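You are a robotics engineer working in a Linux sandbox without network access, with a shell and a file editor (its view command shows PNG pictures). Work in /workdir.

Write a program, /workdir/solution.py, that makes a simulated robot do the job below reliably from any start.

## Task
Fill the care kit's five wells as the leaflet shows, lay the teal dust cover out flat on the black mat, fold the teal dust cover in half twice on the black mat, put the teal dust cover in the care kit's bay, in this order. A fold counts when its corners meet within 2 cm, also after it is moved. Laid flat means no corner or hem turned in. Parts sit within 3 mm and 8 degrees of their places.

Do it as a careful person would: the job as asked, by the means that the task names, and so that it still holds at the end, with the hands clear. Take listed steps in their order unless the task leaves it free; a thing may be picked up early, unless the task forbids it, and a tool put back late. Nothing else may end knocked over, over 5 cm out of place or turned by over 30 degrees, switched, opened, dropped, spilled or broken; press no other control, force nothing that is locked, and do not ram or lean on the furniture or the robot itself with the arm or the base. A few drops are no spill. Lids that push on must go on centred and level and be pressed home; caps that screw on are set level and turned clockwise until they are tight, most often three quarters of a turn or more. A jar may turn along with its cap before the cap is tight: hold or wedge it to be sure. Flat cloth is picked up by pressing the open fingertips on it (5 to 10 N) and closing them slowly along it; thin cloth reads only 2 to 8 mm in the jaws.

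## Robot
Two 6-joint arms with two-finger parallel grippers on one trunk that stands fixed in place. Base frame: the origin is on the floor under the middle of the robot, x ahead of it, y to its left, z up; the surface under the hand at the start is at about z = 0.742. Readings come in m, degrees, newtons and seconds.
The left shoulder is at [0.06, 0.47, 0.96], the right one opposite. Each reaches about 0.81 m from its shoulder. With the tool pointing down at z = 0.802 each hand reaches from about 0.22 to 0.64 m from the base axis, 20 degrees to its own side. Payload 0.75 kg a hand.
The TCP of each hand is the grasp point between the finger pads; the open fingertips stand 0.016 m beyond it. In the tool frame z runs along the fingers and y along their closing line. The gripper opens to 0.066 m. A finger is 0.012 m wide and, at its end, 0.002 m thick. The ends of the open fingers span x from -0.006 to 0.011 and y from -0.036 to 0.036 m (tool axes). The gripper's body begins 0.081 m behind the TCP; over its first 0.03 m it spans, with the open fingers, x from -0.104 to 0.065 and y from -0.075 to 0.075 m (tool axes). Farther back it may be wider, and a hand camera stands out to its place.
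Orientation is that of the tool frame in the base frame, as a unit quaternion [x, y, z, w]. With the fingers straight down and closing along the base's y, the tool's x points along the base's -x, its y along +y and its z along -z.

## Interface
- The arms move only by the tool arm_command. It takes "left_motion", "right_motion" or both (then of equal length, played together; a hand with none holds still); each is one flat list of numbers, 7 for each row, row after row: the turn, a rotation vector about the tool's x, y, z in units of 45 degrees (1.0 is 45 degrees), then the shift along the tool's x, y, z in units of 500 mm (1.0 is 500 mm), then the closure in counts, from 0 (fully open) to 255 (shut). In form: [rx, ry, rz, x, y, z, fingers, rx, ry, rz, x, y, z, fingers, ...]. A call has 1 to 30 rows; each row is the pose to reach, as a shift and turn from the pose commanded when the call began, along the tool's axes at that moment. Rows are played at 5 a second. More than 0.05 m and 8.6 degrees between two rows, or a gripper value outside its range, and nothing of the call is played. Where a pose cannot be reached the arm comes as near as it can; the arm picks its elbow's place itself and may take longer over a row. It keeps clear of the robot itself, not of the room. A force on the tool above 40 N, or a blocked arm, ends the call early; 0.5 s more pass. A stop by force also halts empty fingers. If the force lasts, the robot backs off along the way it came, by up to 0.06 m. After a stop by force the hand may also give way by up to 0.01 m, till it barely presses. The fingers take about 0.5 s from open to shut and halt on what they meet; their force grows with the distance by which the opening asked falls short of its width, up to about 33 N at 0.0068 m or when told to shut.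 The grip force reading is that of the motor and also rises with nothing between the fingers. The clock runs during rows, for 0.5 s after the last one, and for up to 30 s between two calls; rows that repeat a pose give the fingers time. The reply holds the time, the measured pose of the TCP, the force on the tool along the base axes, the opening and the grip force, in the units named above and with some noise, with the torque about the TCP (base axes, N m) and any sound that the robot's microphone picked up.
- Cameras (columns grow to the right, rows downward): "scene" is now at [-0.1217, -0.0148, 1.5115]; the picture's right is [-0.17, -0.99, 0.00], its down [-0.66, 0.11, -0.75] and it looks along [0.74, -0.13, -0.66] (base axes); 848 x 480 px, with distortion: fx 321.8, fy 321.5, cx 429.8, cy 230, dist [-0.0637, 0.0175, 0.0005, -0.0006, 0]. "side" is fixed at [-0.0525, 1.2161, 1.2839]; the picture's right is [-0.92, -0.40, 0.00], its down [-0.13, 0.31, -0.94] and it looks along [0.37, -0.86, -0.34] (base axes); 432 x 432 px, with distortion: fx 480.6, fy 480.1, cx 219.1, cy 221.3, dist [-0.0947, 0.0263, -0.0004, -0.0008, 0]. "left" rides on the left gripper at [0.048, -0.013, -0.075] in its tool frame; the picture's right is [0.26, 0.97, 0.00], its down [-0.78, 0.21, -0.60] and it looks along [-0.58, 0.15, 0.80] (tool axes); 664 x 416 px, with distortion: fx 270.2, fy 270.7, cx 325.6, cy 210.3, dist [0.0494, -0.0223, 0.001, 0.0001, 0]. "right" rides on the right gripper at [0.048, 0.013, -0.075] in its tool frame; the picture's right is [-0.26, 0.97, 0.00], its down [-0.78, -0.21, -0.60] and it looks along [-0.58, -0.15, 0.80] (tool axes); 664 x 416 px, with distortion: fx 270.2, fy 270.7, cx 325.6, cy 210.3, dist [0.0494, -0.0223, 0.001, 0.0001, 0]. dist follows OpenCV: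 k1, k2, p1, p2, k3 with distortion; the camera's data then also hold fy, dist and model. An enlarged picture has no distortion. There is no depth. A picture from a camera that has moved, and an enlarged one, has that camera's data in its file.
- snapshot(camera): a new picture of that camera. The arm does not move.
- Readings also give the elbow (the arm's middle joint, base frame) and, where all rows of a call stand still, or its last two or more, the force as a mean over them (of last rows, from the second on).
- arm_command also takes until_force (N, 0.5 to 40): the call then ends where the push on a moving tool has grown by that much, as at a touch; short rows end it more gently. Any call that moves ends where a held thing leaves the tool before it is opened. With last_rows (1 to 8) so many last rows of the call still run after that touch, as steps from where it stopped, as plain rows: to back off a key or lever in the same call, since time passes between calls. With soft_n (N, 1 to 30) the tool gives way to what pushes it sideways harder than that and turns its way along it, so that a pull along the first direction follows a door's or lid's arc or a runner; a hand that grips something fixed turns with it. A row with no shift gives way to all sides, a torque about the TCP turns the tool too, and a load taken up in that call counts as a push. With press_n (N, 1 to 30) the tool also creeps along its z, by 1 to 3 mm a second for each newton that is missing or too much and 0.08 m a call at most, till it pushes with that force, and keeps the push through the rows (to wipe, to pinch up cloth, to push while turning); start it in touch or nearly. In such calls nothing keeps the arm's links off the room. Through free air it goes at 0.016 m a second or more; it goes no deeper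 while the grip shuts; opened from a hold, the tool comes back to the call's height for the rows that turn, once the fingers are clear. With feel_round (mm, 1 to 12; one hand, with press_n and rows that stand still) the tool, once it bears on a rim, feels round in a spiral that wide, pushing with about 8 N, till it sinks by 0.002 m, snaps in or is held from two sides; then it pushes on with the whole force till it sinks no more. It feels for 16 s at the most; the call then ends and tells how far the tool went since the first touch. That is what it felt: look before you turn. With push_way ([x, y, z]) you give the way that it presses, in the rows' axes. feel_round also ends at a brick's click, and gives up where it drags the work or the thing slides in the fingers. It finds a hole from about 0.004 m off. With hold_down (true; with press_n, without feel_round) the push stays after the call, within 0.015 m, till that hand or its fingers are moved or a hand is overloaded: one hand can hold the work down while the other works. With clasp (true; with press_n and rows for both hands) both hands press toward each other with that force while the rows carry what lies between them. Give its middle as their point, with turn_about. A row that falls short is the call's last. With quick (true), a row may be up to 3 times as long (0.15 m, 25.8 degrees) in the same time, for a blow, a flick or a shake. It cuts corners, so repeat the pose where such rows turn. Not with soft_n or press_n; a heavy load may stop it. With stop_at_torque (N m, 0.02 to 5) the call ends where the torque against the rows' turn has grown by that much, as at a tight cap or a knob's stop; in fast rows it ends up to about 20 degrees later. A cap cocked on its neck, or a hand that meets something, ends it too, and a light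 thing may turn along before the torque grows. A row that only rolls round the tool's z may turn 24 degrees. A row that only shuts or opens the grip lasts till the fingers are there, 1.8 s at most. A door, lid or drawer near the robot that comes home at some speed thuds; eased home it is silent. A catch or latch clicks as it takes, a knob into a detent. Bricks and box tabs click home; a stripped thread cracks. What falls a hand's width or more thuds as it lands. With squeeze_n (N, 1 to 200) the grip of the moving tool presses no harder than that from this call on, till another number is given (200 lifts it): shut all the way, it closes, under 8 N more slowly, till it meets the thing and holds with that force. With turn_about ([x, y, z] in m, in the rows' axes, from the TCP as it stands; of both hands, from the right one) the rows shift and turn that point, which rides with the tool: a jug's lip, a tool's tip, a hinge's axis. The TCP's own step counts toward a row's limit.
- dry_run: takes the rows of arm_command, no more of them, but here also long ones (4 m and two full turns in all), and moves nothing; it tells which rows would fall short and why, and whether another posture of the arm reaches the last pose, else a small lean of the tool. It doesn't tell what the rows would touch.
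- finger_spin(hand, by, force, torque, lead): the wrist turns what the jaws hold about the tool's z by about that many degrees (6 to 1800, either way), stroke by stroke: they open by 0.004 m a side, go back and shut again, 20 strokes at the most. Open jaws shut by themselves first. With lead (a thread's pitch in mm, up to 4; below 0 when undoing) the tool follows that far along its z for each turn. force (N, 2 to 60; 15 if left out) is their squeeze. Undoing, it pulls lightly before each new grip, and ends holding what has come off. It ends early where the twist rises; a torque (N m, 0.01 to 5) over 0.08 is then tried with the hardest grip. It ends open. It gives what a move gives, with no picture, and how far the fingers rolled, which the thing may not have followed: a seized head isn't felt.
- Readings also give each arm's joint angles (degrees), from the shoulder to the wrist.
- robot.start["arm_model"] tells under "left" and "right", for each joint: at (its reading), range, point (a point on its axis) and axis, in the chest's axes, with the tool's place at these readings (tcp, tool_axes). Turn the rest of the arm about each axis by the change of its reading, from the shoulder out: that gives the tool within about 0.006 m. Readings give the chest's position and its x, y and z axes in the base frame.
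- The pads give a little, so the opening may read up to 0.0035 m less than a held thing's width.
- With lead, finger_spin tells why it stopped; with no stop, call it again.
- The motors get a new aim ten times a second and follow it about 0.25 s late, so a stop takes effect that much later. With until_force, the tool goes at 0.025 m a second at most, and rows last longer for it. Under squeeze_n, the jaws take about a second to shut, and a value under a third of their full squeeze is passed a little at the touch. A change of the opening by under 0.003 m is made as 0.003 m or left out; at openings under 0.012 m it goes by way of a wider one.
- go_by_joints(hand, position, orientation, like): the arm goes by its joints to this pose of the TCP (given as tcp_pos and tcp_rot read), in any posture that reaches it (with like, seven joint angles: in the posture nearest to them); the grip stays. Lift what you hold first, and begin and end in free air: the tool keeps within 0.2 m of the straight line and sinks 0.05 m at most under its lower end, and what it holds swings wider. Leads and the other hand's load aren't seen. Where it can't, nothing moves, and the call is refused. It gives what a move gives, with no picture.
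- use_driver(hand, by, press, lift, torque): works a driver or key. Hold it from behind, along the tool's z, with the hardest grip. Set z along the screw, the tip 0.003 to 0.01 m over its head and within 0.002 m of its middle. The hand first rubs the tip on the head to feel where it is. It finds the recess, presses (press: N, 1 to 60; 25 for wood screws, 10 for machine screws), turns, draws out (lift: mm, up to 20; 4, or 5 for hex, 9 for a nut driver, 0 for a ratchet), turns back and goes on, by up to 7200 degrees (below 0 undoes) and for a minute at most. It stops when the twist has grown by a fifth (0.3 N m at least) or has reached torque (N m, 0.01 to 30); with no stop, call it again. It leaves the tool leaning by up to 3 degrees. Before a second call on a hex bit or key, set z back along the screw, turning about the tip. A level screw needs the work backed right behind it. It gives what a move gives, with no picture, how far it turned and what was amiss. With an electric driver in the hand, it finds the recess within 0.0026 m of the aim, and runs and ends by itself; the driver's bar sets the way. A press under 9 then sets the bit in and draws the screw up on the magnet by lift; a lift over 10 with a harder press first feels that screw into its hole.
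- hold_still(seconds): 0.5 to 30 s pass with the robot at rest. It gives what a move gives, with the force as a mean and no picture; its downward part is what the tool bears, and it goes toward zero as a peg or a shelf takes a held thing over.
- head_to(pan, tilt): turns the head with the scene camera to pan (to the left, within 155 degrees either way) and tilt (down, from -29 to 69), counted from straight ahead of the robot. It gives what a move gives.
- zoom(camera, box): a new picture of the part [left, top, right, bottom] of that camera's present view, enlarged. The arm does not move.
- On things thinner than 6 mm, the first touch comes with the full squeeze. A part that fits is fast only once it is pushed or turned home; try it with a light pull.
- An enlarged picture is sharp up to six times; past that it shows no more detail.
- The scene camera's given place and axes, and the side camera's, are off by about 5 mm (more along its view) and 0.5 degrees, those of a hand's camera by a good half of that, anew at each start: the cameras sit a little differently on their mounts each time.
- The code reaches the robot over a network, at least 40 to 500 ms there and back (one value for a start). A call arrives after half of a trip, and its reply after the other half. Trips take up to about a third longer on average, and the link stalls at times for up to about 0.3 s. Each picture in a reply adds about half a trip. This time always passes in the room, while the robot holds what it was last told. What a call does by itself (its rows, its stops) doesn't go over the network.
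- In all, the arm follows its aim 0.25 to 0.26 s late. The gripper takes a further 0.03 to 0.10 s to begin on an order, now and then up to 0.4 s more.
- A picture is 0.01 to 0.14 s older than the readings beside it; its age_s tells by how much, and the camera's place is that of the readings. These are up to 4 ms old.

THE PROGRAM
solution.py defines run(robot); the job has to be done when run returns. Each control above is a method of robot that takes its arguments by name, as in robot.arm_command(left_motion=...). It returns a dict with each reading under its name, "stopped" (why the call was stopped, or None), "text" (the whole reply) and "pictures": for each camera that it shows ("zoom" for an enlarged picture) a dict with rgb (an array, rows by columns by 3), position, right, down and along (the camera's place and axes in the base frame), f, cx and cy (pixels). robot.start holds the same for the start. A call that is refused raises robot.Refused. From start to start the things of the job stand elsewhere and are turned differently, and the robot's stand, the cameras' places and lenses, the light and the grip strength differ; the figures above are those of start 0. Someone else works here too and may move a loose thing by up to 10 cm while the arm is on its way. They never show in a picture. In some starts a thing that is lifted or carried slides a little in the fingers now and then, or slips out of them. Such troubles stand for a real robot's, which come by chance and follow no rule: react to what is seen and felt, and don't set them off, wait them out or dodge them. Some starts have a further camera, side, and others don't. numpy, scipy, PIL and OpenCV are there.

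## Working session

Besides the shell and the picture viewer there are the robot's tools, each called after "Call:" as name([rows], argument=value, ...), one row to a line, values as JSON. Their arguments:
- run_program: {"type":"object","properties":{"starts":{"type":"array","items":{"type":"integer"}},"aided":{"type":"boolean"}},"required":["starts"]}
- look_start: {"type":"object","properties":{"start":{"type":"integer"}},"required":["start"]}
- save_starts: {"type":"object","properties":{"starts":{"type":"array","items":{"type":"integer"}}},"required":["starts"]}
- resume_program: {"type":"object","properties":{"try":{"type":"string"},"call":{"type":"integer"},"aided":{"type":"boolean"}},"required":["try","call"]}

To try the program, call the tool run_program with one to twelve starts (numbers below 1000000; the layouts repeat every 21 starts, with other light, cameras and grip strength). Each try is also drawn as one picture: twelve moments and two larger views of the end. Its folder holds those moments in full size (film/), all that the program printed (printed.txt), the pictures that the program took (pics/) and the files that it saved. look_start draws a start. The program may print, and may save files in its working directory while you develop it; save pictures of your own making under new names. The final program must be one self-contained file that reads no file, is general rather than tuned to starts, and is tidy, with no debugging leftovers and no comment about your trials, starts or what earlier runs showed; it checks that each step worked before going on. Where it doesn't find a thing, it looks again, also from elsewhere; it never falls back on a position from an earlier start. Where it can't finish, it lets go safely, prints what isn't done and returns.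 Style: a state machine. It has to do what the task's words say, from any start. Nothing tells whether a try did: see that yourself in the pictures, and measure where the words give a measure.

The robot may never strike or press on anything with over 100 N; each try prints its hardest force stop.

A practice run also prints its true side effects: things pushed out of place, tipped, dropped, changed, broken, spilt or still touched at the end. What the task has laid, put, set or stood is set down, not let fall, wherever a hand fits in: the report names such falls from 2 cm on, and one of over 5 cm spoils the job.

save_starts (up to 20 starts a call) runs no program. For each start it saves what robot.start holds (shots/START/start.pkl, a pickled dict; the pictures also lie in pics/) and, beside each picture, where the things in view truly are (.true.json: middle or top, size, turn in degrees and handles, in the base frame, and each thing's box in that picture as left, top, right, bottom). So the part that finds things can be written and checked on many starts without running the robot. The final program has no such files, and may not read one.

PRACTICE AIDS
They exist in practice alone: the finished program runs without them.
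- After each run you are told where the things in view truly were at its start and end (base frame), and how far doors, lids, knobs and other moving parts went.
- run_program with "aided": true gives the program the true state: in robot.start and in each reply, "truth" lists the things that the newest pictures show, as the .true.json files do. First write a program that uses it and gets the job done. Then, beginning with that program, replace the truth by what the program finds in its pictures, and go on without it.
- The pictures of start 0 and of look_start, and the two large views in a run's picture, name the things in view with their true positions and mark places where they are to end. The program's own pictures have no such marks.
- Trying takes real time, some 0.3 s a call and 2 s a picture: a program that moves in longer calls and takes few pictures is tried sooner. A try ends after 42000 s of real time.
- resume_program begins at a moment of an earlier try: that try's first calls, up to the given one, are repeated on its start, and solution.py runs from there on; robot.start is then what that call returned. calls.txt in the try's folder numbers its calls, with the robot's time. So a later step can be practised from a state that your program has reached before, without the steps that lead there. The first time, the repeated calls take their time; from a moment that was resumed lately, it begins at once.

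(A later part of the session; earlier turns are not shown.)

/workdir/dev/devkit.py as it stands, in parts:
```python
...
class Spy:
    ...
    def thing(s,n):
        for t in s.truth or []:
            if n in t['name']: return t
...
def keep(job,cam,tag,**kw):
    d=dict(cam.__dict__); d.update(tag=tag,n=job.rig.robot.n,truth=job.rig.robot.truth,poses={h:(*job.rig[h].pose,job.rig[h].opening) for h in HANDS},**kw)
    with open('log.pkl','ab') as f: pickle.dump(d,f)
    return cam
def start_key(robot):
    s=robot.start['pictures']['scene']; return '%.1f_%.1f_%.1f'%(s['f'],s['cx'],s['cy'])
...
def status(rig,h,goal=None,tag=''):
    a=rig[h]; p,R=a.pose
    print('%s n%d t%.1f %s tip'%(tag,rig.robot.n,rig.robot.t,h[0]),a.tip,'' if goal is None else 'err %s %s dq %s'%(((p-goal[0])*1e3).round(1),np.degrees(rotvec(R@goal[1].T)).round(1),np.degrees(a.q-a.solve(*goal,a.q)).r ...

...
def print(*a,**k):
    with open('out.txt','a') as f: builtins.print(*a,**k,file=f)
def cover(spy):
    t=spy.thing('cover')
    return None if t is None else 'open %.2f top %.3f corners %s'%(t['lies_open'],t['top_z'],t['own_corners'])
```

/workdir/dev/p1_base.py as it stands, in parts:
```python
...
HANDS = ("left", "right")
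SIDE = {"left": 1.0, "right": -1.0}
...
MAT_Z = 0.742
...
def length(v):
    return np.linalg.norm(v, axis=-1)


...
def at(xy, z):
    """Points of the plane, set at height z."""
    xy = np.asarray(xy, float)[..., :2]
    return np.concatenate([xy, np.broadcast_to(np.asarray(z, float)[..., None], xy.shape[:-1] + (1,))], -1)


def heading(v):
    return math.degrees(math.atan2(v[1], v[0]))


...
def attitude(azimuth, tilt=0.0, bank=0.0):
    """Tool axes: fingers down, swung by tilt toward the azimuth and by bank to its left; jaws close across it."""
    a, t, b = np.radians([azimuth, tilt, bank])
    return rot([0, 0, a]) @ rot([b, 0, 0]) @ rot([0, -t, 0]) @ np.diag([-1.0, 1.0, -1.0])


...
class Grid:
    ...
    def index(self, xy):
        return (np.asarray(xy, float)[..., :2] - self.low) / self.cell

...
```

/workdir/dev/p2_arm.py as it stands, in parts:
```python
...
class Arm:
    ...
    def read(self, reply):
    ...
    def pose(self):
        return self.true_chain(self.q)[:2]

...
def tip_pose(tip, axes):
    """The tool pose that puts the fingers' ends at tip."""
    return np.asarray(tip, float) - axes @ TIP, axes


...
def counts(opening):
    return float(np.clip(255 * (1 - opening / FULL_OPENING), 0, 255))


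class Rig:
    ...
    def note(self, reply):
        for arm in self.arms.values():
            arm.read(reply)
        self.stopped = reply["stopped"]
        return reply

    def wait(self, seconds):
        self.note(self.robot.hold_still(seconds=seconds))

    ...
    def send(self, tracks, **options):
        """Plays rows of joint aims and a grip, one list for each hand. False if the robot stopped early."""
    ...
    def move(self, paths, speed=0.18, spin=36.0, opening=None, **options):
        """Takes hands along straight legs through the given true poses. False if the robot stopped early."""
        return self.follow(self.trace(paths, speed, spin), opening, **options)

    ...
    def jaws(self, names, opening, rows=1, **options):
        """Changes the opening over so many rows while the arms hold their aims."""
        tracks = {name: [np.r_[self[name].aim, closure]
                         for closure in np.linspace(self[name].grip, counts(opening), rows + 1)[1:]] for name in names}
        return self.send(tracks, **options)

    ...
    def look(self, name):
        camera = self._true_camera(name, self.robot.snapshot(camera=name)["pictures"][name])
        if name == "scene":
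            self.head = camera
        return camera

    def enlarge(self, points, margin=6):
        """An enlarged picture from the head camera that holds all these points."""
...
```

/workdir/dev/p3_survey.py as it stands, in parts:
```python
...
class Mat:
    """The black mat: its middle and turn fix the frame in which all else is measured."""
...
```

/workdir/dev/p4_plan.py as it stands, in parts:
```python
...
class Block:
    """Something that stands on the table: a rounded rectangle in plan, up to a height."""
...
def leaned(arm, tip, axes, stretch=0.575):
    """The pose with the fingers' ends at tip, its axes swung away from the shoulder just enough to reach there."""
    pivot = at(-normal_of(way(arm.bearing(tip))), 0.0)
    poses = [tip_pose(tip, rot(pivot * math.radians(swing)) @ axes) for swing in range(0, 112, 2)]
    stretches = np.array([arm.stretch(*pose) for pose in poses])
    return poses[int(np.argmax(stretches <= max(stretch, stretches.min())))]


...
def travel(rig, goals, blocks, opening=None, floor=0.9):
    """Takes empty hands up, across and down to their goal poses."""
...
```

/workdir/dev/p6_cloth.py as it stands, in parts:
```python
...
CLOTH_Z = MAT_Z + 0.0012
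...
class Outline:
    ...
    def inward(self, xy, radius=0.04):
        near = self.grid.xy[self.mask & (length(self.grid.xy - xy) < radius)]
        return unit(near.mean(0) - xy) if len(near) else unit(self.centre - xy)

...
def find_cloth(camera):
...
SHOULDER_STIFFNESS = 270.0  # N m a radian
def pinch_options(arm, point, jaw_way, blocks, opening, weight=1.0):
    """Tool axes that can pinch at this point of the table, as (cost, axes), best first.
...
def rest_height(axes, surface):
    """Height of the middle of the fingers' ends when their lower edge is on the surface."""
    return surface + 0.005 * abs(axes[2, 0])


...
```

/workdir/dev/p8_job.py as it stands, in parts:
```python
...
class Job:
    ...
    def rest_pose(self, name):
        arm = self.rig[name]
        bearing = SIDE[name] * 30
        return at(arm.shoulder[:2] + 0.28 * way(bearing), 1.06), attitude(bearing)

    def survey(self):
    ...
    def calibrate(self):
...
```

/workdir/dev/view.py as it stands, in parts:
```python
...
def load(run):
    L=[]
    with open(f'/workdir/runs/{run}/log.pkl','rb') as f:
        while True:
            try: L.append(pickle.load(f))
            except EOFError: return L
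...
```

```bash
cd /workdir; cat dev/p3_survey.py dev/p4_plan.py
```

```text
# ---------------------------------------------------------------- the mat, and calibration against it

class Mat:
    """The black mat: its middle and turn fix the frame in which all else is measured."""

    def __init__(self, centre, turn):
        self.centre, self.turn = np.array(centre, float), turn
        self.axes = np.array([way(turn), way(turn + 90)])

    def place(self, local):
        return self.centre + np.asarray(local, float) @ self.axes

    def local(self, xy):
        return (np.asarray(xy, float)[..., :2] - self.centre) @ self.axes.T

    def outline(self, grow=0.0):
        return self.place((MAT_HALF + grow) * [[-1, -1], [1, -1], [1, 1], [-1, 1]])

    def rim(self, step=0.012):
        """Points along the straight parts of the edges, and the outward way at each."""
        points, outward = [], []
        for axis, sign in itertools.product((0, 1), (-1, 1)):
            reach = MAT_HALF[1 - axis] - 0.025
            for along in np.arange(-reach, reach, step):
                points.append(np.roll([sign * MAT_HALF[axis], along], axis))
                outward.append(np.roll([sign, 0], axis))
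        return at(self.place(points), MAT_Z), at(np.array(outward) @ self.axes, 0.0)


def finger_shade(camera, margin=0.004):
    """Mask of the pixels of a hand camera's picture that its own fingers may cover."""
    arm_axes = camera.axes @ camera.mount[0].T
    arm_pos = camera.pos - arm_axes @ camera.mount[1]
    mask = np.zeros(camera.rgb.shape[:2], np.uint8)
    for side in (-1, 1):
        for near, far in zip(np.linspace(0.016 + margin, -0.055, 9), np.linspace(0.016 + margin, -0.055, 9)[1:]):
            corners = [[0.003 + sx * (0.006 + margin + 0.25 * (0.016 - z)),
                        side * (camera.opening / 2 + (0.003 + margin + 0.45 * (0.016 - z) if outer else -margin)), z]
                       for z in (near, far) for sx in (-1, 1) for outer in (0, 1)]
            pixels = np.clip(camera.pixel(arm_pos + np.array(corners) @ arm_axes.T), -2000, 2000)
            cv2.fillConvexPoly(mask, cv2.convexHull(pixels.astype(np.int32)), 1)
    return mask > 0


def brightness(camera):
    """The picture's brightness, as a share of the table's; pixels behind the fingers are NaN."""
    value = cv2.GaussianBlur(camera.light().mean(2), (0, 0), 0.6)
    if hasattr(camera, "mount"):
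        value[finger_shade(camera)] = np.nan
    return value / np.nanpercentile(value, 95)


def find_rim(camera, value, points, outward, reach):
    """Where the step from dark mat to light table lies near each rim point: (point numbers, pixels)."""
    pixels = camera.pixel(points)
    across = unit(normal_of(camera.pixel(points + 0.001 * cross(outward, UP)) - pixels))
    across *= np.sign(((camera.pixel(points + 0.001 * outward) - pixels) * across).sum(1))[:, None]
    steps = np.arange(-reach - 3, reach + 3.01, 0.5)
    profiles = sample(value, pixels[:, None] + steps[:, None] * across[:, None])
    inside, outside = profiles[:, :-12], profiles[:, 12:]
    with np.errstate(invalid="ignore"):
        rise = np.where((inside < 0.3) & (outside > 0.4) & (outside > 3 * inside), outside - inside, 0.0)
    numbers, found = [], []
    for i in np.flatnonzero((rise.max(1) > 0) & camera.shows(points, -reach)):
        k = int(np.argmax(rise[i] > 0.8 * rise[i].max()))
        k += int(np.argmax(rise[i, k:k + 6]))
        part = profiles[i, k:k + 13]
        if np.isnan(part).any():
            continue
        middle = (part[0] + part[-1]) / 2
        j = int(np.argmax(part > middle))
        numbers.append(i)
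        found.append(pixels[i] + across[i] * (steps[k + j - 1] + 0.5 * (middle - part[j - 1]) / (part[j] - part[j - 1])))
    return np.array(numbers, int), np.array(found).reshape(-1, 2)


def rim_misfit(axes, pos, points, outward, rays):
    """Angles by which the rays, given in the camera's axes, miss the mat's edges."""
    faces_camera = ((pos - points) * outward).sum(1) > 0
    edge = points - np.outer(faces_camera, UP) * (MAT_Z - TABLE_Z)
    return (unit(cross(edge - pos, cross(outward, UP))) * (rays @ axes.T)).sum(1)


def find_mat(camera):
    """The dark rectangle of the mat's size with light table all round it, or None."""
    grid = Grid([0.1, -0.9], [1.0, 0.9], 0.004)
    plan = grid.view(camera, MAT_Z, camera.light().mean(2))
    plan = np.clip(plan / np.percentile(plan, 90), 0, 1)
    best = 0.3, None
    for turn in range(-24, 25, 2):
        probe, patch = Mat([0, 0], turn), Grid([-0.3, -0.34], [0.302, 0.342], grid.cell)
        inner = patch.fill(probe.outline(-0.004)) & ~patch.fill(probe.outline(-0.03))
        outer = patch.fill(probe.outline(0.016)) & ~patch.fill(probe.outline(0.004))
        score = cv2.filter2D(plan, -1, (outer / outer.sum() - inner / inner.sum()).astype(np.float32),
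                             borderType=cv2.BORDER_CONSTANT)
        if score.max() > best[0]:
            best = score.max(), Mat(grid.place(np.unravel_index(score.argmax(), score.shape)), turn)
    return best[1]


def fit_head(camera, mat):
    """Height, pitch and roll of the head camera and the mat's place, from the mat's edges: (camera, mat) or None."""
    def state(x):
        return camera.placed(rot([x[0], x[1], 0]) @ camera.axes, camera.pos + x[2] * UP), Mat(x[3:5], x[5])

    def misfit(x):
        seen, guess = state(x)
        points, outward = guess.rim(0.005)
        return rim_misfit(seen.axes, seen.pos, points[numbers], outward[numbers], rays) * camera.focal[0]

    value, x = brightness(camera), np.r_[0, 0, 0, mat.centre, mat.turn]
    for reach, scale in ((30, 3.0), (8, 1.0), (3, 0.3)):
        seen, guess = state(x)
        numbers, pixels = find_rim(seen, value, *guess.rim(0.005), reach)
        if len(numbers) < 180:
            return None
        rays = camera.local_ray(pixels)
        result = least_squares(misfit, x, loss="cauchy", f_scale=scale, x_scale=[0.01] * 5 + [1])
        x = result.x
    return state(x) if np.median(abs(result.fun)) < 0.4 and abs(x[2]) < 0.03 else None


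def lookouts(arm, mat, count, seed):
    """Varied poses over the mat from which the hand camera sees much of its rim, in a short order."""
    random, points = np.random.default_rng(seed), mat.rim(0.03)[0]
    mount = np.array([[0.26, 0.97, 0], [-0.78, 0.21, -0.6], [-0.58, 0.15, 0.8]]).T
    mount = mount * np.outer([1, SIDE[arm.name], 1], [SIDE[arm.name], 1, 1])
    options = []
    while len(options) < 12 * count:
        pos = np.array([random.uniform(0.24, 0.46), mat.centre[1] + random.uniform(-0.3, 0.3), random.uniform(0.92, 1.1)])
        axes = attitude(arm.bearing(pos), random.uniform(-12, 35), random.uniform(-22, 22))
        axes = axes @ rot(UP * math.radians(random.uniform(-70, 70)))
        local = (points - pos - axes @ [0.048, 0, -0.075]) @ axes @ mount
        seen = (abs(local[:, 0]) < 1.1 * local[:, 2]) & (local[:, 1] > -0.72 * local[:, 2]) & (local[:, 1] < 0.3 * local[:, 2])
        if seen.mean() > 0.25 and 0.3 < arm.stretch(pos, axes) < 0.585 and SIDE[arm.name] * pos[1] > -0.1:
            q = arm.posture(pos, axes)
            if q is not None:
                options.append((q, (pos, axes)))
    spread = np.array([q for q, _ in options])
    spread = (spread - spread.mean(0)) / spread.std(0)
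    chosen = [int(length(spread).argmax())]
    while len(chosen) < count:
        chosen.append(int(length(spread[:, None] - spread[chosen]).min(1).argmax()))
    tour, q = [], arm.q
    while chosen:
        nearest = min(chosen, key=lambda i: abs(options[i][0] - q).max())
        chosen.remove(nearest)
        q = options[nearest][0]
        tour.append(options[nearest])
    return tour


def fit_arm(arm, mat, cameras):
    """Sets the arm's fit so that the mat's edges fall right in all these pictures; returns the misfit in pixels."""
    points, outward = mat.rim()
    values = [brightness(camera) for camera in cameras]

    def misfit(fit):
        parts = [rim_misfit(*arm.camera_pose(camera.q, camera.mount, fit), points[numbers], outward[numbers], rays)
                 * camera.focal[0] for camera, numbers, rays in sights]
        return np.concatenate(parts)

    def weighted(fit):
        miss = misfit(fit)
        robust = np.sign(miss) * scale * np.sqrt(np.log1p((miss / scale) ** 2))
        return np.r_[robust, 0.5 * scale * (fit - arm.FIT_MEAN) / arm.FIT_SPREAD]

    fit = arm.FIT_MEAN.copy()
    for reach, scale in ((40, 8.0), (20, 3.0), (8, 1.0), (3, 0.4)):
        sights = []
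        for camera, value in zip(cameras, values):
            numbers, pixels = find_rim(camera.placed(*arm.camera_pose(camera.q, camera.mount, fit)), value,
                                       points, outward, reach)
            sights.append((camera, numbers, camera.local_ray(pixels)))
        if sum(len(numbers) for _, numbers, _ in sights) < 20 * len(cameras):
            return math.inf
        fit = least_squares(weighted, fit, x_scale=arm.FIT_SPREAD, max_nfev=10, ftol=1e-4).x
    arm.fit = fit
    return float(np.percentile(abs(misfit(fit)), 75))


# ---------------------------------------------------------------- keeping clear of things

def box_points(low, high, step=0.025):
    """Points on the faces of a box."""
    axes = [np.linspace(a, b, max(2, round((b - a) / step) + 1)) for a, b in zip(low, high)]
    points = np.stack(np.meshgrid(*axes), -1).reshape(-1, 3)
    return points[(np.isclose(points, low) | np.isclose(points, high)).any(1)]


HAND_BOXES = np.array([[[-0.104, -0.075, -0.13], [0.065, 0.075, -0.081]],  # gripper body
                       [[0.034, -0.028, -0.09], [0.063, 0.028, -0.06]],  # hand camera
                       [[-0.04, -0.04, -0.24], [0.04, 0.04, -0.13]]])  # wrist
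BODY_POINTS = np.vstack([box_points(*box) for box in HAND_BOXES])


def finger_points(opening):
    depth = np.array([0.0, 0.008, 0.018, 0.03, 0.045, 0.06, 0.08])
    return np.vstack([np.c_[TIP[0] + sx * (0.006 + 0.2 * depth),
                            sy * (opening / 2 + outer * (0.003 + 0.4 * depth)), TIP[2] - depth]
                      for sx in (-1, 0, 1) for sy in (-1, 1) for outer in (0, 1)])


class Block:
    """Something that stands on the table: a rounded rectangle in plan, up to a height."""

    def __init__(self, centre, top, radius=0.0, half=(0.0, 0.0), turn=0.0):
        self.centre, self.top, self.radius, self.half = np.array(centre[:2], float), top, radius, np.array(half, float)
        self.axes = np.array([way(turn), way(turn + 90)])

    def aside(self, xy):
        """Distance in plan."""
        return length(np.maximum(abs((xy[..., :2] - self.centre) @ self.axes.T) - self.half, 0)) - self.radius

    def gap(self, points):
        aside, above = self.aside(points), points[..., 2] - self.top
        return np.hypot(np.maximum(aside, 0), np.maximum(above, 0)) + np.minimum(np.maximum(aside, above), 0)


def least_gap(blocks, points):
    return min((float(block.gap(points).min()) for block in blocks), default=1.0)


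def hand_gap(pose, opening, blocks):
    """The least distance from the hand to the blocks, and from all of it but the fingers to the mat."""
    body = pose[0] + BODY_POINTS @ pose[1].T
    fingers = pose[0] + finger_points(opening) @ pose[1].T
    return min(body[:, 2].min() - MAT_Z, least_gap(blocks, np.vstack([body, fingers])))


def forearm_gap(arm, q, blocks):
    points = arm.true_chain(q)[2]
    line = np.linspace(points[2], points[4], 8)
    return min(line[:, 2].min() - MAT_Z, least_gap(blocks, line)) - 0.045


def between_hands(first, second, opening=0.03):
    """The least distance between two hands."""
    if length(first[0] - second[0]) > 0.55:
        return 0.1
    gaps = []
    for one, two in ((first, second), (second, first)):
        local = (one[0] + np.vstack([BODY_POINTS, finger_points(opening)]) @ one[1].T - two[0]) @ two[1]
        for low, high in HAND_BOXES:
            gaps.append(length(np.maximum(np.maximum(low - local, local - high), 0)).min())
    return min(min(gaps), length(first[0] - second[0]) - opening - 0.02)


def leaned(arm, tip, axes, stretch=0.575):
    """The pose with the fingers' ends at tip, its axes swung away from the shoulder just enough to reach there."""
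    pivot = at(-normal_of(way(arm.bearing(tip))), 0.0)
    poses = [tip_pose(tip, rot(pivot * math.radians(swing)) @ axes) for swing in range(0, 112, 2)]
    stretches = np.array([arm.stretch(*pose) for pose in poses])
    return poses[int(np.argmax(stretches <= max(stretch, stretches.min())))]


def lifted(arm, pose, z):
    """The pose, raised to at least this height of the fingers' ends."""
    tip = pose[0] + pose[1] @ TIP
    return leaned(arm, at(tip, z), pose[1], max(0.585, arm.stretch(*pose))) if tip[2] < z else pose


def travel(rig, goals, blocks, opening=None, floor=0.9):
    """Takes empty hands up, across and down to their goal poses."""
    for name in goals:
        arm = rig[name]
        if arm.adrift:
            rig.move({name: [lifted(arm, arm.pose, floor)]})
            rig.jump(name, arm.q)
    best = None
    for height in (floor, floor + 0.07, floor + 0.15):
        try:
            rise = rig.trace({name: [lifted(rig[name], rig[name].pose, height)] for name in goals}, 0.2, 38)
            above = {name: rig[name].posture(*lifted(rig[name], goal, height)) for name, goal in goals.items()}
            if any(q is None for q in above.values()):
                continue
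            descent = rig.trace({name: [goal] for name, goal in goals.items()}, 0.18, 38, above)
        except Trouble:
            continue
        rows = 1 + int(max(np.max(abs(above[name] - rise[name][-1]) / np.radians([4.5, 5, 7, 8, 8, 8])) for name in goals))
        across = {name: np.linspace(rise[name][-1], above[name], rows + 1) for name in goals}
        gap = 1.0
        for k in range(0, rows + 1, 2):
            poses = {name: rig[name].true_chain(across[name][k] if name in goals else rig[name].q)[:2] for name in HANDS}
            gap = min([gap, between_hands(*poses.values())] + [hand_gap(poses[name], 0.05, blocks) for name in goals])
        if best is None or gap > best[0]:
            best = gap, {name: rise[name][:-1] + list(across[name]) + descent[name][1:] for name in goals}
        if gap > 0.025:
            break
    if best is None or best[0] < 0.005:
        raise Trouble("there is no clear way for the hand")
    if not rig.follow(best[1], opening):
        raise Trouble(f"the hand was stopped on its way: {rig.stopped}")
```

```bash
cd /workdir; cat dev/p6_cloth.py dev/p8_job.py dev/devkit.py dev/exp3.py; cat mk.sh dev/mk.sh 2>/dev/null; cat dev/view.py
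```

```text
# ---------------------------------------------------------------- seeing the cloth

CLOTH = np.array([0.40, 0.30])
DIAGONAL = float(length(CLOTH))
CLOTH_Z = MAT_Z + 0.0012


def teal(camera):
    """Mask of the cloth's colour."""
    red, green, blue = cv2.split(cv2.GaussianBlur(camera.rgb.astype(np.float32), (0, 0), 0.8))
    cyan = np.minimum(green, blue)
    return (cyan - red > 0.24 * cyan + 4) & (abs(green - blue) < 0.55 * (np.maximum(green, blue) - red))


class Outline:
    """The cloth's silhouette, laid onto the mat's plane."""

    def __init__(self, camera, contour):
        self.camera = camera
        self.cut_off = bool(((contour < 2) | (contour > camera.size - 3)).any())
        points = camera.ground(contour, CLOTH_Z)[:, :2]
        if cv2.contourArea(points.astype(np.float32), True) < 0:
            points = points[::-1]
        closed = np.vstack([points, points[:1]])
        run = np.r_[0, np.cumsum(length(np.diff(closed, axis=0)))]
        marks = np.arange(0, run[-1], 0.001)
        self.points = np.c_[np.interp(marks, run, closed[:, 0]), np.interp(marks, run, closed[:, 1])]
        self.area = cv2.contourArea(points.astype(np.float32))
        self.grid = Grid(points.min(0) - 0.06, points.max(0) + 0.06, 0.002)
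        self.mask = self.grid.fill(points)
        self.centre = self.grid.xy[self.mask].mean(0)
        self.depth = self.grid.cell * (ndimage.distance_transform_edt(self.mask) - ndimage.distance_transform_edt(~self.mask))

    def inside(self, xy):
        """How far inside the silhouette these points lie; below zero outside."""
        return self.grid.read(self.depth, xy, -0.06, 1)

    def inward(self, xy, radius=0.04):
        near = self.grid.xy[self.mask & (length(self.grid.xy - xy) < radius)]
        return unit(near.mean(0) - xy) if len(near) else unit(self.centre - xy)

    def farthest(self, direction):
        return self.points[np.argmax(self.points @ direction)]


def find_cloth(camera):
    mask = cv2.morphologyEx(teal(camera).astype(np.uint8), cv2.MORPH_OPEN, np.ones((2, 2), np.uint8))
    mask = cv2.morphologyEx(mask, cv2.MORPH_CLOSE, np.ones((3, 3), np.uint8))
    contours = [c[:, 0].astype(float) for c in cv2.findContours(mask, cv2.RETR_EXTERNAL, cv2.CHAIN_APPROX_NONE)[0]
                if len(c) > 20]
    contours = [c for c in contours if (camera.ray(c)[:, 2] < -0.2).all() and camera.ground(c, CLOTH_Z)[:, 0].min() < 0.8]
    if not contours:
        return None
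    outline = Outline(camera, max(contours, key=lambda c: cv2.contourArea(c.astype(np.float32))))
    return outline if outline.area > 0.003 else None


# ---------------------------------------------------------------- handling the cloth

SHOULDER_STIFFNESS = 270.0  # N m a radian


def pinch_options(arm, point, jaw_way, blocks, opening, weight=1.0):
    """Tool axes that can pinch at this point of the table, as (cost, axes), best first.

    jaw_way is the heading along which the jaws had best close.
    """
    options, bearing = [], arm.bearing(point)
    for swing, tilt in itertools.product(range(-120, 121, 10), (-15, 0, 10, 20, 28, 34, 40)):
        axes = attitude(bearing + swing, tilt)
        pose = tip_pose(at(point, CLOTH_Z), axes)
        stretch = arm.stretch(*pose)
        if 0.24 < stretch < 0.59:
            off = abs(wrap(bearing + swing + 90 - jaw_way, 180))
            cost = weight * (off / 20) ** 2 + (tilt / 25) ** 2 + (swing / 70) ** 2 + max(0, stretch - 0.565) * 80
            options.append((cost, pose))
    for cost, pose in sorted(options, key=lambda option: option[0]):
        if hand_gap(pose, opening, blocks) > 0.008:
            q = arm.posture(*pose)
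            if q is not None and abs(q[5]) < 2.5 and abs(q[4]) > 0.3 and forearm_gap(arm, q, blocks) > 0.01:
                yield cost, pose[1]


def rest_height(axes, surface):
    """Height of the middle of the fingers' ends when their lower edge is on the surface."""
    return surface + 0.005 * abs(axes[2, 0])


def pinch(rig, grasps, blocks, opening=0.03, surface=CLOTH_Z, force=7.0, hover=0.03):
    """Presses open fingertips on the cloth and closes them along it. grasps: {hand: (point, axes)}."""
    def poses(rise):
        return {name: tip_pose(at(point, rest_height(axes, surface) + (rise[name] if isinstance(rise, dict) else rise)), axes)
                for name, (point, axes) in grasps.items()}

    travel(rig, poses(hover), blocks, opening)
    sink = {name: -force * length(point - rig[name].shoulder[:2]) ** 2 / SHOULDER_STIFFNESS - 0.001
            for name, (point, _) in grasps.items()}
    rig.move({name: [pose] for name, pose in poses(sink).items()}, speed=0.035)
    rig.jaws(grasps, 0.0, rows=4)


# ---------------------------------------------------------------- the job

class Job:
    def __init__(self, robot):
        self.rig = Rig(robot)
        self.mat = None

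    def rest_pose(self, name):
        arm = self.rig[name]
        bearing = SIDE[name] * 30
        return at(arm.shoulder[:2] + 0.28 * way(bearing), 1.06), attitude(bearing)

    def survey(self):
        rig = self.rig
        for name in HANDS:
            rig.jump(name, rig[name].posture(*self.rest_pose(name)))
        for pan, tilt in ((0, 48), (-15, 44), (15, 44), (0, 56)):
            rig.turn_head(pan, tilt)
            mat = find_mat(rig.look("scene"))
            if mat is None:
                continue
            camera = rig.enlarge(at(mat.outline(0.04), MAT_Z))
            fitted = fit_head(camera, mat)
            if fitted is not None:
                true, self.mat = fitted
                rig.head_turn, rig.head_shift = camera.axes.T @ true.axes, (true.pos - camera.pos) @ camera.axes
                rig.head = rig.head.placed(true.axes, true.pos)
                return "calibrate"
        raise Trouble("the black mat is not in sight")

    def calibrate(self):
        rig = self.rig
        for name in HANDS:
            arm, cameras = rig[name], []
            for attempt in range(3):
                for q, _ in lookouts(arm, self.mat, 10 if attempt == 0 else 6, attempt):
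                    rig.jump(name, q)
                    cameras.append(rig.look(name))
                misfit = fit_arm(arm, self.mat, cameras)
                if misfit < 0.5:
                    break
            else:
                raise Trouble(f"the {name} arm could not be calibrated")
            print(f"{name} arm calibrated to {misfit:.2f} px")
            rig.jump(name, arm.posture(*self.rest_pose(name)))
        return "find_kit"


# ================= DEV
import pickle, time, os, json
np.set_printoptions(precision=4,suppress=True,linewidth=200)
class Spy:
    def __init__(s,robot): s._r=robot; s.start=robot.start; s.Refused=robot.Refused; s.n=0; s.truth=robot.start.get('truth'); s.t=robot.start.get('t',0); s.last=robot.start
    def __getattr__(s,k):
        f=getattr(s._r,k)
        def g(**kw):
            s.n+=1; r=f(**kw)
            if r.get('truth'): s.truth=r['truth']
            if 't' in r: s.t=r['t']; s.last=r
            if r.get('stopped'): print('   [stopped]',s.n,r['stopped'])
            for key in r:
                if 'short' in key or 'sound' in key or 'hear' in key: print('   [reply]',s.n,key,r[key])
            return r
        return g
    def thing(s,n):
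        for t in s.truth or []:
            if n in t['name']: return t
LOG=[]
def keep(job,cam,tag,**kw):
    d=dict(cam.__dict__); d.update(tag=tag,n=job.rig.robot.n,truth=job.rig.robot.truth,poses={h:(*job.rig[h].pose,job.rig[h].opening) for h in HANDS},**kw)
    with open('log.pkl','ab') as f: pickle.dump(d,f)
    return cam
def start_key(robot):
    s=robot.start['pictures']['scene']; return '%.1f_%.1f_%.1f'%(s['f'],s['cx'],s['cy'])
def quick_setup(robot):
    spy=Spy(robot); job=Job(spy); rig=job.rig; fn='/workdir/dev/cache/%s.pkl'%start_key(robot)
    job.survey()
    if os.path.exists(fn):
        d=pickle.load(open(fn,'rb'))
        for h in HANDS: rig[h].fit=d[h]
        job.mat=Mat(*d['mat']); head=rig.head
        rig.head_turn,rig.head_shift=d['head']; rig.look('scene')
    else:
        job.calibrate(); d={h:rig[h].fit for h in HANDS}; d['mat']=(job.mat.centre,job.mat.turn); d['head']=(rig.head_turn,rig.head_shift)
        pickle.dump(d,open('cal_%s.pkl'%start_key(robot),'wb'))
    return spy,job,rig
def status(rig,h,goal=None,tag=''):
    a=rig[h]; p,R=a.pose
    print('%s n%d t%.1f %s tip'%(tag,rig.robot.n,rig.robot.t,h[0]),a.tip,'' if goal is None else 'err %s %s dq %s'%(((p-goal[0])*1e3).round(1),np.degrees(rotvec(R@goal[1].T)).round(1),np.degrees(a.q-a.solve(*goal,a.q)).round(2)),'F',a.force,'w',a.opening)

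import builtins
def print(*a,**k):
    with open('out.txt','a') as f: builtins.print(*a,**k,file=f)
def cover(spy):
    t=spy.thing('cover')
    return None if t is None else 'open %.2f top %.3f corners %s'%(t['lies_open'],t['top_z'],t['own_corners'])
def dev_blocks(job):
    c=job.mat.centre
    return [Block(c+[0,-.395],.774,half=(.188,.12)),Block(c+[-.148,-.39],.842,.02,half=(0,.07)),Block(c+[.33,0.03],.85,half=(.1,.25)),Block(c+[.37,0.03],1.01,half=(.08,.25))]
def carry(rig,h,tips,axes): return [leaned(rig[h],np.array(t,float),axes) for t in tips]
def run(robot):
    t0=time.time(); spy,job,rig=quick_setup(robot); mat=job.mat; c=mat.centre; blocks=dev_blocks(job)
    def see(tag):
        cam=rig.enlarge(at([[.25,c[1]-.3],[.25,c[1]+.36],[.7,c[1]-.3],[.7,c[1]+.36]],MAT_Z)); o=find_cloth(cam); keep(job,cam,tag); print(tag,spy.n,spy.t,cover(spy),'area',o and round(o.area,4)); return o
    def best(h,g,jaw): return next(pinch_options(rig[h],g,jaw,blocks,.03),(99,None))
    def rest(hs): travel(rig,{h:job.rest_pose(h) for h in hs},blocks)
    def letgo(hs):
        rig.jaws(hs,.03); rig.move({h:[leaned(rig[h],rig[h].tip+[0,0,.05],rig[h].pose[1],.59)] for h in hs},speed=.08)
    try:
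        o=see('first'); tip=o.farthest(np.array([-1.,0])); inw=o.inward(tip); g=tip+.022*inw; jaw=heading(inw)+90
        h=min(HANDS,key=lambda h:best(h,g,jaw)[0]); pinch(rig,{h:(g,best(h,g,jaw)[1])},blocks); status(rig,h,None,'pinched')
        for k in range(2):
            a=rig[h]; s=SIDE[h]; n=OTHER[h]
            y0=np.clip(-.16*s,c[1]-.17,c[1]+.23); p0=np.array([.38,y0]); d=way(s*72)
            R=attitude(a.bearing(p0),10); t=a.tip
            ok=rig.move({h:carry(rig,h,[t+[0,0,.04]],a.pose[1])},speed=.08) and rig.move({h:[leaned(a,t+[0,0,.15],a.pose[1])]+carry(rig,h,[at((t[:2]+p0)/2,1.1),at(p0,1.26)],R)})
            status(rig,h,None,'hang'); rig.wait(1.0)
            keep(job,rig.enlarge(at(p0,1.26)+np.array([[0,-.2,0.03],[0,.2,-.55]])),'hang'); print(cover(spy))
            rig.move({h:carry(rig,h,[at(p0+d*.1,1.19),at(p0+d*.22,1.09),at(p0+d*.33,.99),at(p0+d*.42,.98)],R)},speed=.13)
            o=see('tail'); tip=o.farthest(-d); inw=o.inward(tip); g=tip+.02*inw; jaw=heading(inw)+90
            print('tail',tip,'dist',length(tip-a.tip[:2]),'h',a.tip[2]-MAT_Z,'inw',heading(inw))
            cost,R2=best(n,g,jaw); pinch(rig,{n:(g,R2)},blocks); status(rig,n,None,'pinched')
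            if k==0:
                rig.move({h:carry(rig,h,[at(g+d*.27,.80)],R)}); letgo([h]); rest([h]); h=n
        cy=float(np.clip(c[1],-.1,.12)); half=.225
        Rs={h:attitude(-SIDE[h]*45,10) for h in HANDS}
        rig.move({n:carry(rig,n,[rig[n].tip+[0,0,.04]],rig[n].pose[1])},speed=.08)
        mid=(rig['left'].tip+rig['right'].tip)/2
        def both(x,y,z,half): return {h:leaned(rig[h],np.array([x,y+SIDE[h]*half,z]),Rs[h]) for h in HANDS}
        def go(steps,**k):
            P=[both(*s) for s in steps]; return rig.move({h:[p[h] for p in P] for h in HANDS},**k)
        go([(.42,(mid[1]+cy)/2,1.0,.19),(.36,cy,1.05,.215),(.29,cy,1.03,half)],speed=.13); rig.wait(1.)
        keep(job,rig.enlarge(np.array([[.29,cy-.28,1.05],[.29,cy+.28,1.05],[.29,cy,.74]])),'diag'); print(cover(spy),rig['left'].opening,rig['right'].opening)
        go([(.30,cy,.99,half),(.53,cy,.775,half),(.58,cy,.755,half),(.59,cy,.75,half)],speed=.1); letgo(HANDS); rest(HANDS)
        o=see('folded')
    except Trouble as e: print('TROUBLE',e)
    print(time.time()-t0)
#!/bin/sh
cd /workdir/dev; cat p[0-8]*.py devkit.py "$@" > ../solution.py; python3 -m py_compile ../solution.py && echo built
import sys,pickle,glob,re,numpy as np,cv2
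def load(run):
    L=[]
    with open(f'/workdir/runs/{run}/log.pkl','rb') as f:
        while True:
            try: L.append(pickle.load(f))
            except EOFError: return L
def sheet(ims,n,w,out='a.png'):
    T=[]
    for tag,im in ims:
        h=int(w*482/848); s=min(w/im.shape[1],h/im.shape[0]); r=cv2.resize(im,None,fx=s,fy=s,interpolation=cv2.INTER_AREA); c=np.zeros((h,w,3),np.uint8); c[:r.shape[0],:r.shape[1]]=r[:h,:w]
        cv2.putText(c,tag,(3,13),0,.45,(255,0,0),1); T.append(c)
    while len(T)%n: T.append(T[0]*0)
    cv2.imwrite('/workdir/pics/'+out,np.vstack([np.hstack(T[i:i+n]) for i in range(0,len(T),n)])[...,::-1])
if __name__=='__main__':
    pat,n,w=sys.argv[1],int(sys.argv[2]),int(sys.argv[3]); ims=[]
    for run in sys.argv[4:]:
        for e in load(run):
            if re.search(pat,e['tag']): ims.append((f"{run.split('start')[1]}:{e['n']} {e['tag']}",e.get('drawn',e['rgb'])))
    sheet(ims,n,w); print(len(ims))
```

View /workdir/start0/pics/000_scene.png

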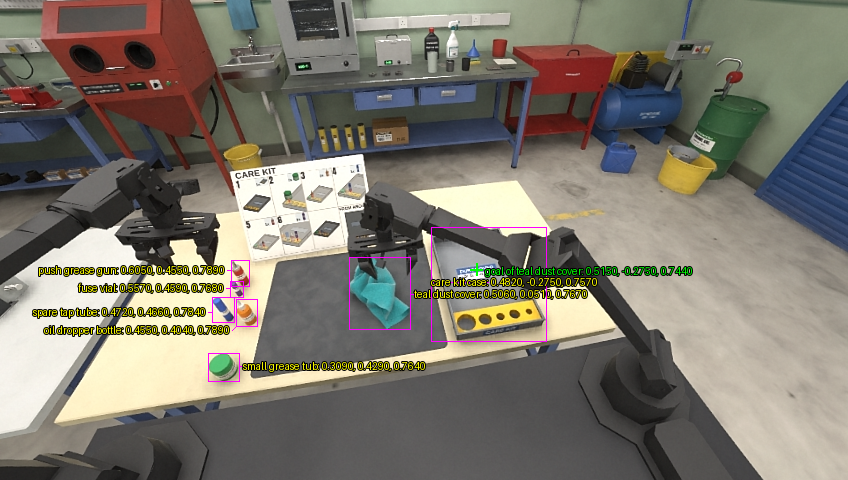

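```bash
cd /workdir; ls runs; ls runs/006_start0 runs/006_start0/pics | head -60; cat runs/006_start6/out.txt; cat shots/0/pics/*scene.true.json | head -c 5000
```

```text
003_start0
004_start0
004_start3
005_start0
005_start1
005_start2
005_start5
006_start0
006_start1
006_start12
006_start2
006_start3
006_start5
006_start6
006_start9
runs/006_start0:
cal_321.8_429.8_230.0.pkl
calls.txt
film
film.png
log.pkl
out.txt
pics
printed.txt
solution.py

runs/006_start0/pics:
000_left.json
000_left.png
000_right.json
000_right.png
000_scene.json
000_scene.png
000_side.json
000_side.png
006_scene.json
006_scene.png
007_zoom.json
007_zoom.png
009_left.json
009_left.png
012_left.json
012_left.png
014_left.json
014_left.png
016_left.json
016_left.png
019_left.json
019_left.png
021_left.json
021_left.png
023_left.json
023_left.png
026_left.json
026_left.png
028_left.json
028_left.png
031_left.json
031_left.png
035_right.json
035_right.png
037_right.json
037_right.png
039_right.json
039_right.png
042_right.json
042_right.png
044_right.json
044_right.png
046_right.json
046_right.png
049_right.json
049_right.png
051_right.json
051_right.png
left arm calibrated to 0.12 px
right arm calibrated to 0.13 px
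first 49 64.0 open 0.18 top 0.815 corners [[0.535, 0.154, 0.743], [0.608, 0.08, 0.745], [0.532, 0.127, 0.809], [0.351, 0.154, 0.743]] area 0.0257
pinched n52 t73.9 l tip [0.363  0.1024 0.7443]  F [-5.6  5.  11.7] w 0.0012
hang n54 t80.0 l tip [ 0.3814 -0.0612  1.2534]  F [ -9.   16.1 -13.3] w 0.0009
open 0.11 top 1.273 corners [[0.417, -0.128, 0.837], [0.391, 0.003, 0.817], [0.407, 0.001, 1.14], [0.378, -0.043, 1.149]]
tail 58 87.0 open 0.24 top 0.999 corners [[0.428, 0.042, 0.743], [0.425, 0.123, 0.743], [0.552, 0.413, 0.863], [0.471, 0.302, 0.88]] area 0.0525
tail [0.4178 0.0317] dist 0.32143106922532494 h 0.23918127048210513 inw 97.33627319473939
pinched n61 t97.7 r tip [0.4163 0.0582 0.747 ]  F [-16.4 -18.7  12.5] w 0.0021
hang n67 t112.6 r tip [0.3793 0.1597 1.2567]  F [-11.1 -26.9 -11.6] w 0.002
open 0.09 top 1.276 corners [[0.381, 0.158, 1.243], [0.35, 0.195, 1.007], [0.381, 0.228, 0.773], [0.336, 0.171, 0.882]]
tail 71 119.7 open 0.36 top 0.990 corners [[0.512, -0.245, 0.99], [0.49, -0.113, 0.753], [0.395, 0.186, 0.743], [0.424, -0.026, 0.745]] area 0.0761
tail [0.3884 0.1752] dist 0.43251994236763597 h 0.2368059423122444 inw -53.307157364775414
   [stopped] 74 stopped in row 2 (left hand): the held thing left the tool; the commanded pose is now the measured one
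pinched n74 t129.1 l tip [0.4022 0.1561 0.7436]  F [ 2.7 -2.5  2.2] w 0.0152
open 0.25 top 1.042 corners [[0.288, -0.119, 1.03], [0.301, 0.04, 0.767], [0.28, 0.363, 1.039], [0.313, 0.221, 0.775]] 0.0026 0.002
folded 85 152.9 open 0.50 top 0.780 corners [[0.608, -0.118, 0.75], [0.353, 0.03, 0.756], [0.604, 0.367, 0.758], [0.348, 0.22, 0.745]] area 0.0704
731.9171664714813
{"time_s": 0.0, "things": [{"name": "small grease tub", "centre": [0.309, 0.429, 0.764], "size": [0.049, 0.049, 0.048], "yaw": 64.0, "tilt": 0, "foot_top_z": [0.74, 0.788], "box": [208, 353, 239, 381]}, {"name": "oil dropper bottle", "centre": [0.455, 0.404, 0.789], "size": [0.033, 0.033, 0.098], "yaw": -153.0, "tilt": 0, "foot_top_z": [0.74, 0.838], "box": [236, 299, 257, 326]}, {"name": "spare tap tube", "centre": [0.472, 0.466, 0.784], "size": [0.021, 0.021, 0.088], "yaw": -106.0, "tilt": 0, "foot_top_z": [0.74, 0.828], "box": [212, 297, 234, 322]}, {"name": "push grease gun", "centre": [0.605, 0.455, 0.789], "size": [0.027, 0.027, 0.098], "yaw": 47.0, "tilt": 0, "foot_top_z": [0.74, 0.838], "box": [231, 260, 249, 286]}, {"name": "fuse vial", "centre": [0.557, 0.459, 0.768], "size": [0.016, 0.016, 0.056], "yaw": -100.0, "tilt": 0, "foot_top_z": [0.74, 0.796], "box": [230, 281, 243, 297]}, {"name": "teal dust cover", "centre": [0.506, 0.051, 0.767], "corners": [[0.596, 0.101, 0.752], [0.361, 0.024, 0.743], [0.4, -0.043, 0.747], [0.612, 0.043, 0.744]], "top_z": 0.813, "own_corners": [[0.529, 0.1, 0.743], [0.612, 0.043, 0.744], [0.464, 0.088, 0.779], [0.361, 0.024, 0.743]], "lies_open": 0.18, "box": [349, 257, 410, 329]}, {"name": "black mat", "top": [0.48, 0.12, 0.742], "size": [0.496, 0.396], "yaw": -90.0}, {"name": "care kit's bay", "top": [0.515, -0.275, 0.744], "size": [0.228, 0.298], "yaw": -90.0},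 {"name": "care kit case", "centre": [0.482, -0.275, 0.757], "size": [0.24, 0.376, 0.034], "yaw": -90.0, "tilt": 0, "foot_top_z": [0.74, 0.774], "box": [431, 227, 546, 341]}]}
```

```bash
cd /workdir; ls dev/cache; tail -5 runs/006_start6/calls.txt | cut -c1-250; python3 - <<'E'
import pickle
s=pickle.load(open('shots/6/start.pkl','rb')); print([k for k in s]); print(s['pictures']['scene']['f'])
E
python3 dev/view.py 'folded|diag' 2 800 006_start6
```

```text
cal_321.8_429.8_230.0.pkl
cal_330.3_429.8_230.0.pkl
cal_334.7_429.8_230.0.pkl
cal_341.1_429.8_230.0.pkl
cal_365.8_429.8_230.0.pkl
cal_382.4_429.8_230.0.pkl
cal_396.1_429.8_230.0.pkl
cal_440.9_429.8_230.0.pkl
81 144.8 s arm_command
82 146.1 s arm_command
83 147.1 s go_by_joints
84 152.9 s arm_command
85 153.2 s zoom
['stopped', 'text', 't', 'left_tcp_pos', 'left_tcp_rot', 'left_wrist_force', 'left_torque', 'left_width', 'left_gripper_force', 'left_joint angles', 'left_elbow', 'right_tcp_pos', 'right_tcp_rot', 'right_wrist_force', 'right_torque', 'right_width', 'right_gripper_force', 'right_joint angles', 'right_elbow', 'chest position', 'chest axes', 'head pan, tilt', 'pictures', 'arm_model']
365.8
2
```

View /workdir/pics/a.png

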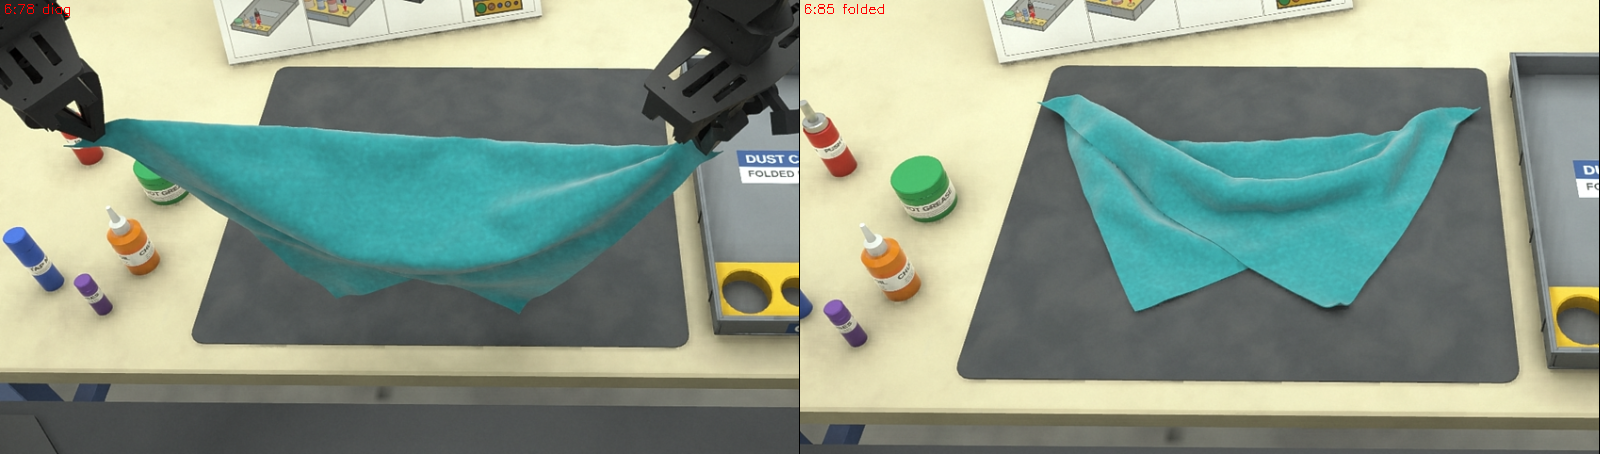

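```bash
cd /workdir/dev; python3 - <<'E'
s=open('devkit.py').read()
a=s.index('def quick_setup'); b=s.index('def status')
s=s[:a]+'''def ckpt(job,**kw):
    rig=job.rig; spy=rig.robot; rig.robot=None; head=rig.head
    if head is not None: rig.head=copy.copy(head); rig.head.rgb=None
    with open('ckpt_%d.pkl'%spy.n,'wb') as f: pickle.dump(dict(key=np.r_[spy.t,spy.last['left_tcp_pos'],spy.last['right_tcp_pos']],n=spy.n,blob=dumps(job),kw=kw),f)
    rig.robot=spy; rig.head=head
class _P(pickle.Pickler):
    def persistent_id(s,o):
        if isinstance(o,type) and globals().get(o.__name__) is o and o.__module__==Job.__module__: return o.__name__
class _U(pickle.Unpickler):
    def persistent_load(s,n): return globals()[n]
def dumps(o):
    b=io.BytesIO(); _P(b,protocol=2).dump(o); return b.getvalue()
def loads(b): return _U(io.BytesIO(b)).load()
def resumed(robot):
    st=robot.start; key=np.r_[st['t'],st['left_tcp_pos'],st['right_tcp_pos']]; best=None
    for fn in glob.glob('/workdir/runs/*/ckpt_*.pkl'):
        d=pickle.load(open(fn,'rb')); e=abs(d['key']-key)@np.r_[.01,np.ones(6)]
        if best is None or e<best[0]: best=e,fn,d
    print('resumed from',best[:2]); job=loads(best[2]['blob']); spy=Spy(robot); spy.n=best[2]['n']; job.rig.robot=spy; job.rig.note(dict(st,stopped=None)); job.kw=best[2]['kw']
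    return spy,job,job.rig
def use_cal(job,fn):
    d=pickle.load(open(fn,'rb')); rig=job.rig
    for h in HANDS: rig[h].fit=d[h]
    job.mat=Mat(*d['mat']); rig.head_turn,rig.head_shift=d['head']; rig.look('scene')
def quick_setup(robot):
    if robot.start['t']>0: return resumed(robot)
    spy=Spy(robot); job=Job(spy); rig=job.rig; fn='/workdir/dev/cache/cal_%s.pkl'%start_key(robot)
    job.survey()
    if os.path.exists(fn): use_cal(job,fn)
    else:
        job.calibrate(); d={h:rig[h].fit for h in HANDS}; d['mat']=(job.mat.centre,job.mat.turn); d['head']=(rig.head_turn,rig.head_shift)
        pickle.dump(d,open('cal_%s.pkl'%start_key(robot),'wb'))
    return spy,job,rig
def dev_blocks(job):
    c=job.mat.centre
    return [Block(c+[0,-.395],.774,half=(.188,.12)),Block(c+[-.148,-.39],.842,.02,half=(0,.07)),Block(c+[.33,0.03],.85,half=(.1,.25)),Block(c+[.37,0.03],1.01,half=(.08,.25))]
def own(spy): return np.array(spy.thing('cover')['own_corners'])
'''+s[b:]
s=s.replace('import pickle, time, os, json','import pickle, time, os, json, io, glob')
open('devkit.py','w').write(s)
E
cat > exp4.py <<'E'
def xpinch(job,grasps,blocks,opening,force,rows=4,pics=True,tag=''):
    rig=job.rig
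    def poses(rise): return {n:tip_pose(at(p,rest_height(R,CLOTH_Z)+(rise[n] if isinstance(rise,dict) else rise)),R) for n,(p,R) in grasps.items()}
    def shot(t):
        for n in grasps:
            status(rig,n,None,tag+t)
            if pics: keep(job,rig.look(n),tag+t+n[0])
    travel(rig,poses(.03),blocks,opening)
    sink={n:-force*length(p-rig[n].shoulder[:2])**2/SHOULDER_STIFFNESS-.001 for n,(p,_) in grasps.items()}
    rig.move({n:[p] for n,p in poses(sink).items()},speed=.035); shot('down')
    aims={n:rig[n].aim for n in grasps}
    for k in range(3):
        ok=rig.send({n:[np.r_[aims[n],c] for c in np.linspace(counts(rig[n].opening),255,(rows if k==0 else 2)+1)[1:]] for n in grasps})
        if ok: break
    shot('shut')
def run(robot):
    t0=time.time(); spy=Spy(robot); spy.n=85; print(list(robot.start))
    spy.start=pickle.load(open('/workdir/shots/6/start.pkl','rb')); job=Job(spy); rig=job.rig; rig.note(dict(robot.start,stopped=None))
    use_cal(job,'/workdir/dev/cache/cal_365.8_429.8_230.0.pkl'); c=job.mat.centre; blocks=dev_blocks(job)
    def see(tag):
        cam=rig.enlarge(at([[.25,c[1]-.3],[.25,c[1]+.3],[.7,c[1]-.3],[.7,c[1]+.3]],MAT_Z)); o=find_cloth(cam); keep(job,cam,tag); print(tag,spy.n,spy.t,cover(spy),'area',o and round(o.area,4)); return o
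    def best(h,g,jaw): return next(pinch_options(rig[h],g,jaw,blocks,.04),(99,None))
    def rest(hs): travel(rig,{h:job.rest_pose(h) for h in hs},blocks)
    def letgo(hs):
        rig.jaws(hs,.04); rig.move({h:[leaned(rig[h],rig[h].tip+[0,0,.05],rig[h].pose[1],.59)] for h in hs},speed=.08)
    o=see('first'); C=own(spy)[:,:2]; G={}
    for h,i in (('left',2),('right',1)):
        inw=o.inward(C[i],.05); g=C[i]+.03*inw; G[h]=(g,best(h,g,heading(inw)+90)[1]); print(h,g,heading(inw),heading(G[h][1][:,1]))
    xpinch(job,G,blocks,.04,8,tag='p')
    for k in range(3):
        if rig.move({h:[leaned(rig[h],at(rig[h].tip,.79),rig[h].pose[1])] for h in HANDS},speed=.06): break
    for h in HANDS: keep(job,rig.look(h),'lift'+h[0]); status(rig,h,None,'lift')
    cy=c[1]-.03; half=.185
    Rs={h:attitude(-SIDE[h]*45,10) for h in HANDS}
    def both(x,y,z,half): return {h:leaned(rig[h],np.array([x,y+SIDE[h]*half,z]),Rs[h]) for h in HANDS}
    def go(steps,**k):
        P=[both(*s) for s in steps]; return rig.move({h:[p[h] for p in P] for h in HANDS},**k)
    go([(.42,c[1]+.03,.98,.17),(.36,cy,1.09,half),(.30,cy,1.07,half)],speed=.13); rig.wait(1.)
    keep(job,rig.enlarge(np.array([[.29,cy-.28,1.09],[.29,cy+.28,1.09],[.29,cy,.74]])),'hung'); print(cover(spy),rig['left'].opening,rig['right'].opening); ckpt(job)
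    go([(.31,cy,1.02,half),(.50,cy,.82,half),(.56,cy,.775,half),(.59,cy,.76,half),(.59,cy,.748,half)],speed=.1)
    see('down'); letgo(HANDS); rest(HANDS)
    o=see('flat'); ckpt(job)
    print(time.time()-t0)
E
./mk.sh exp4.py
```

```text
built
```

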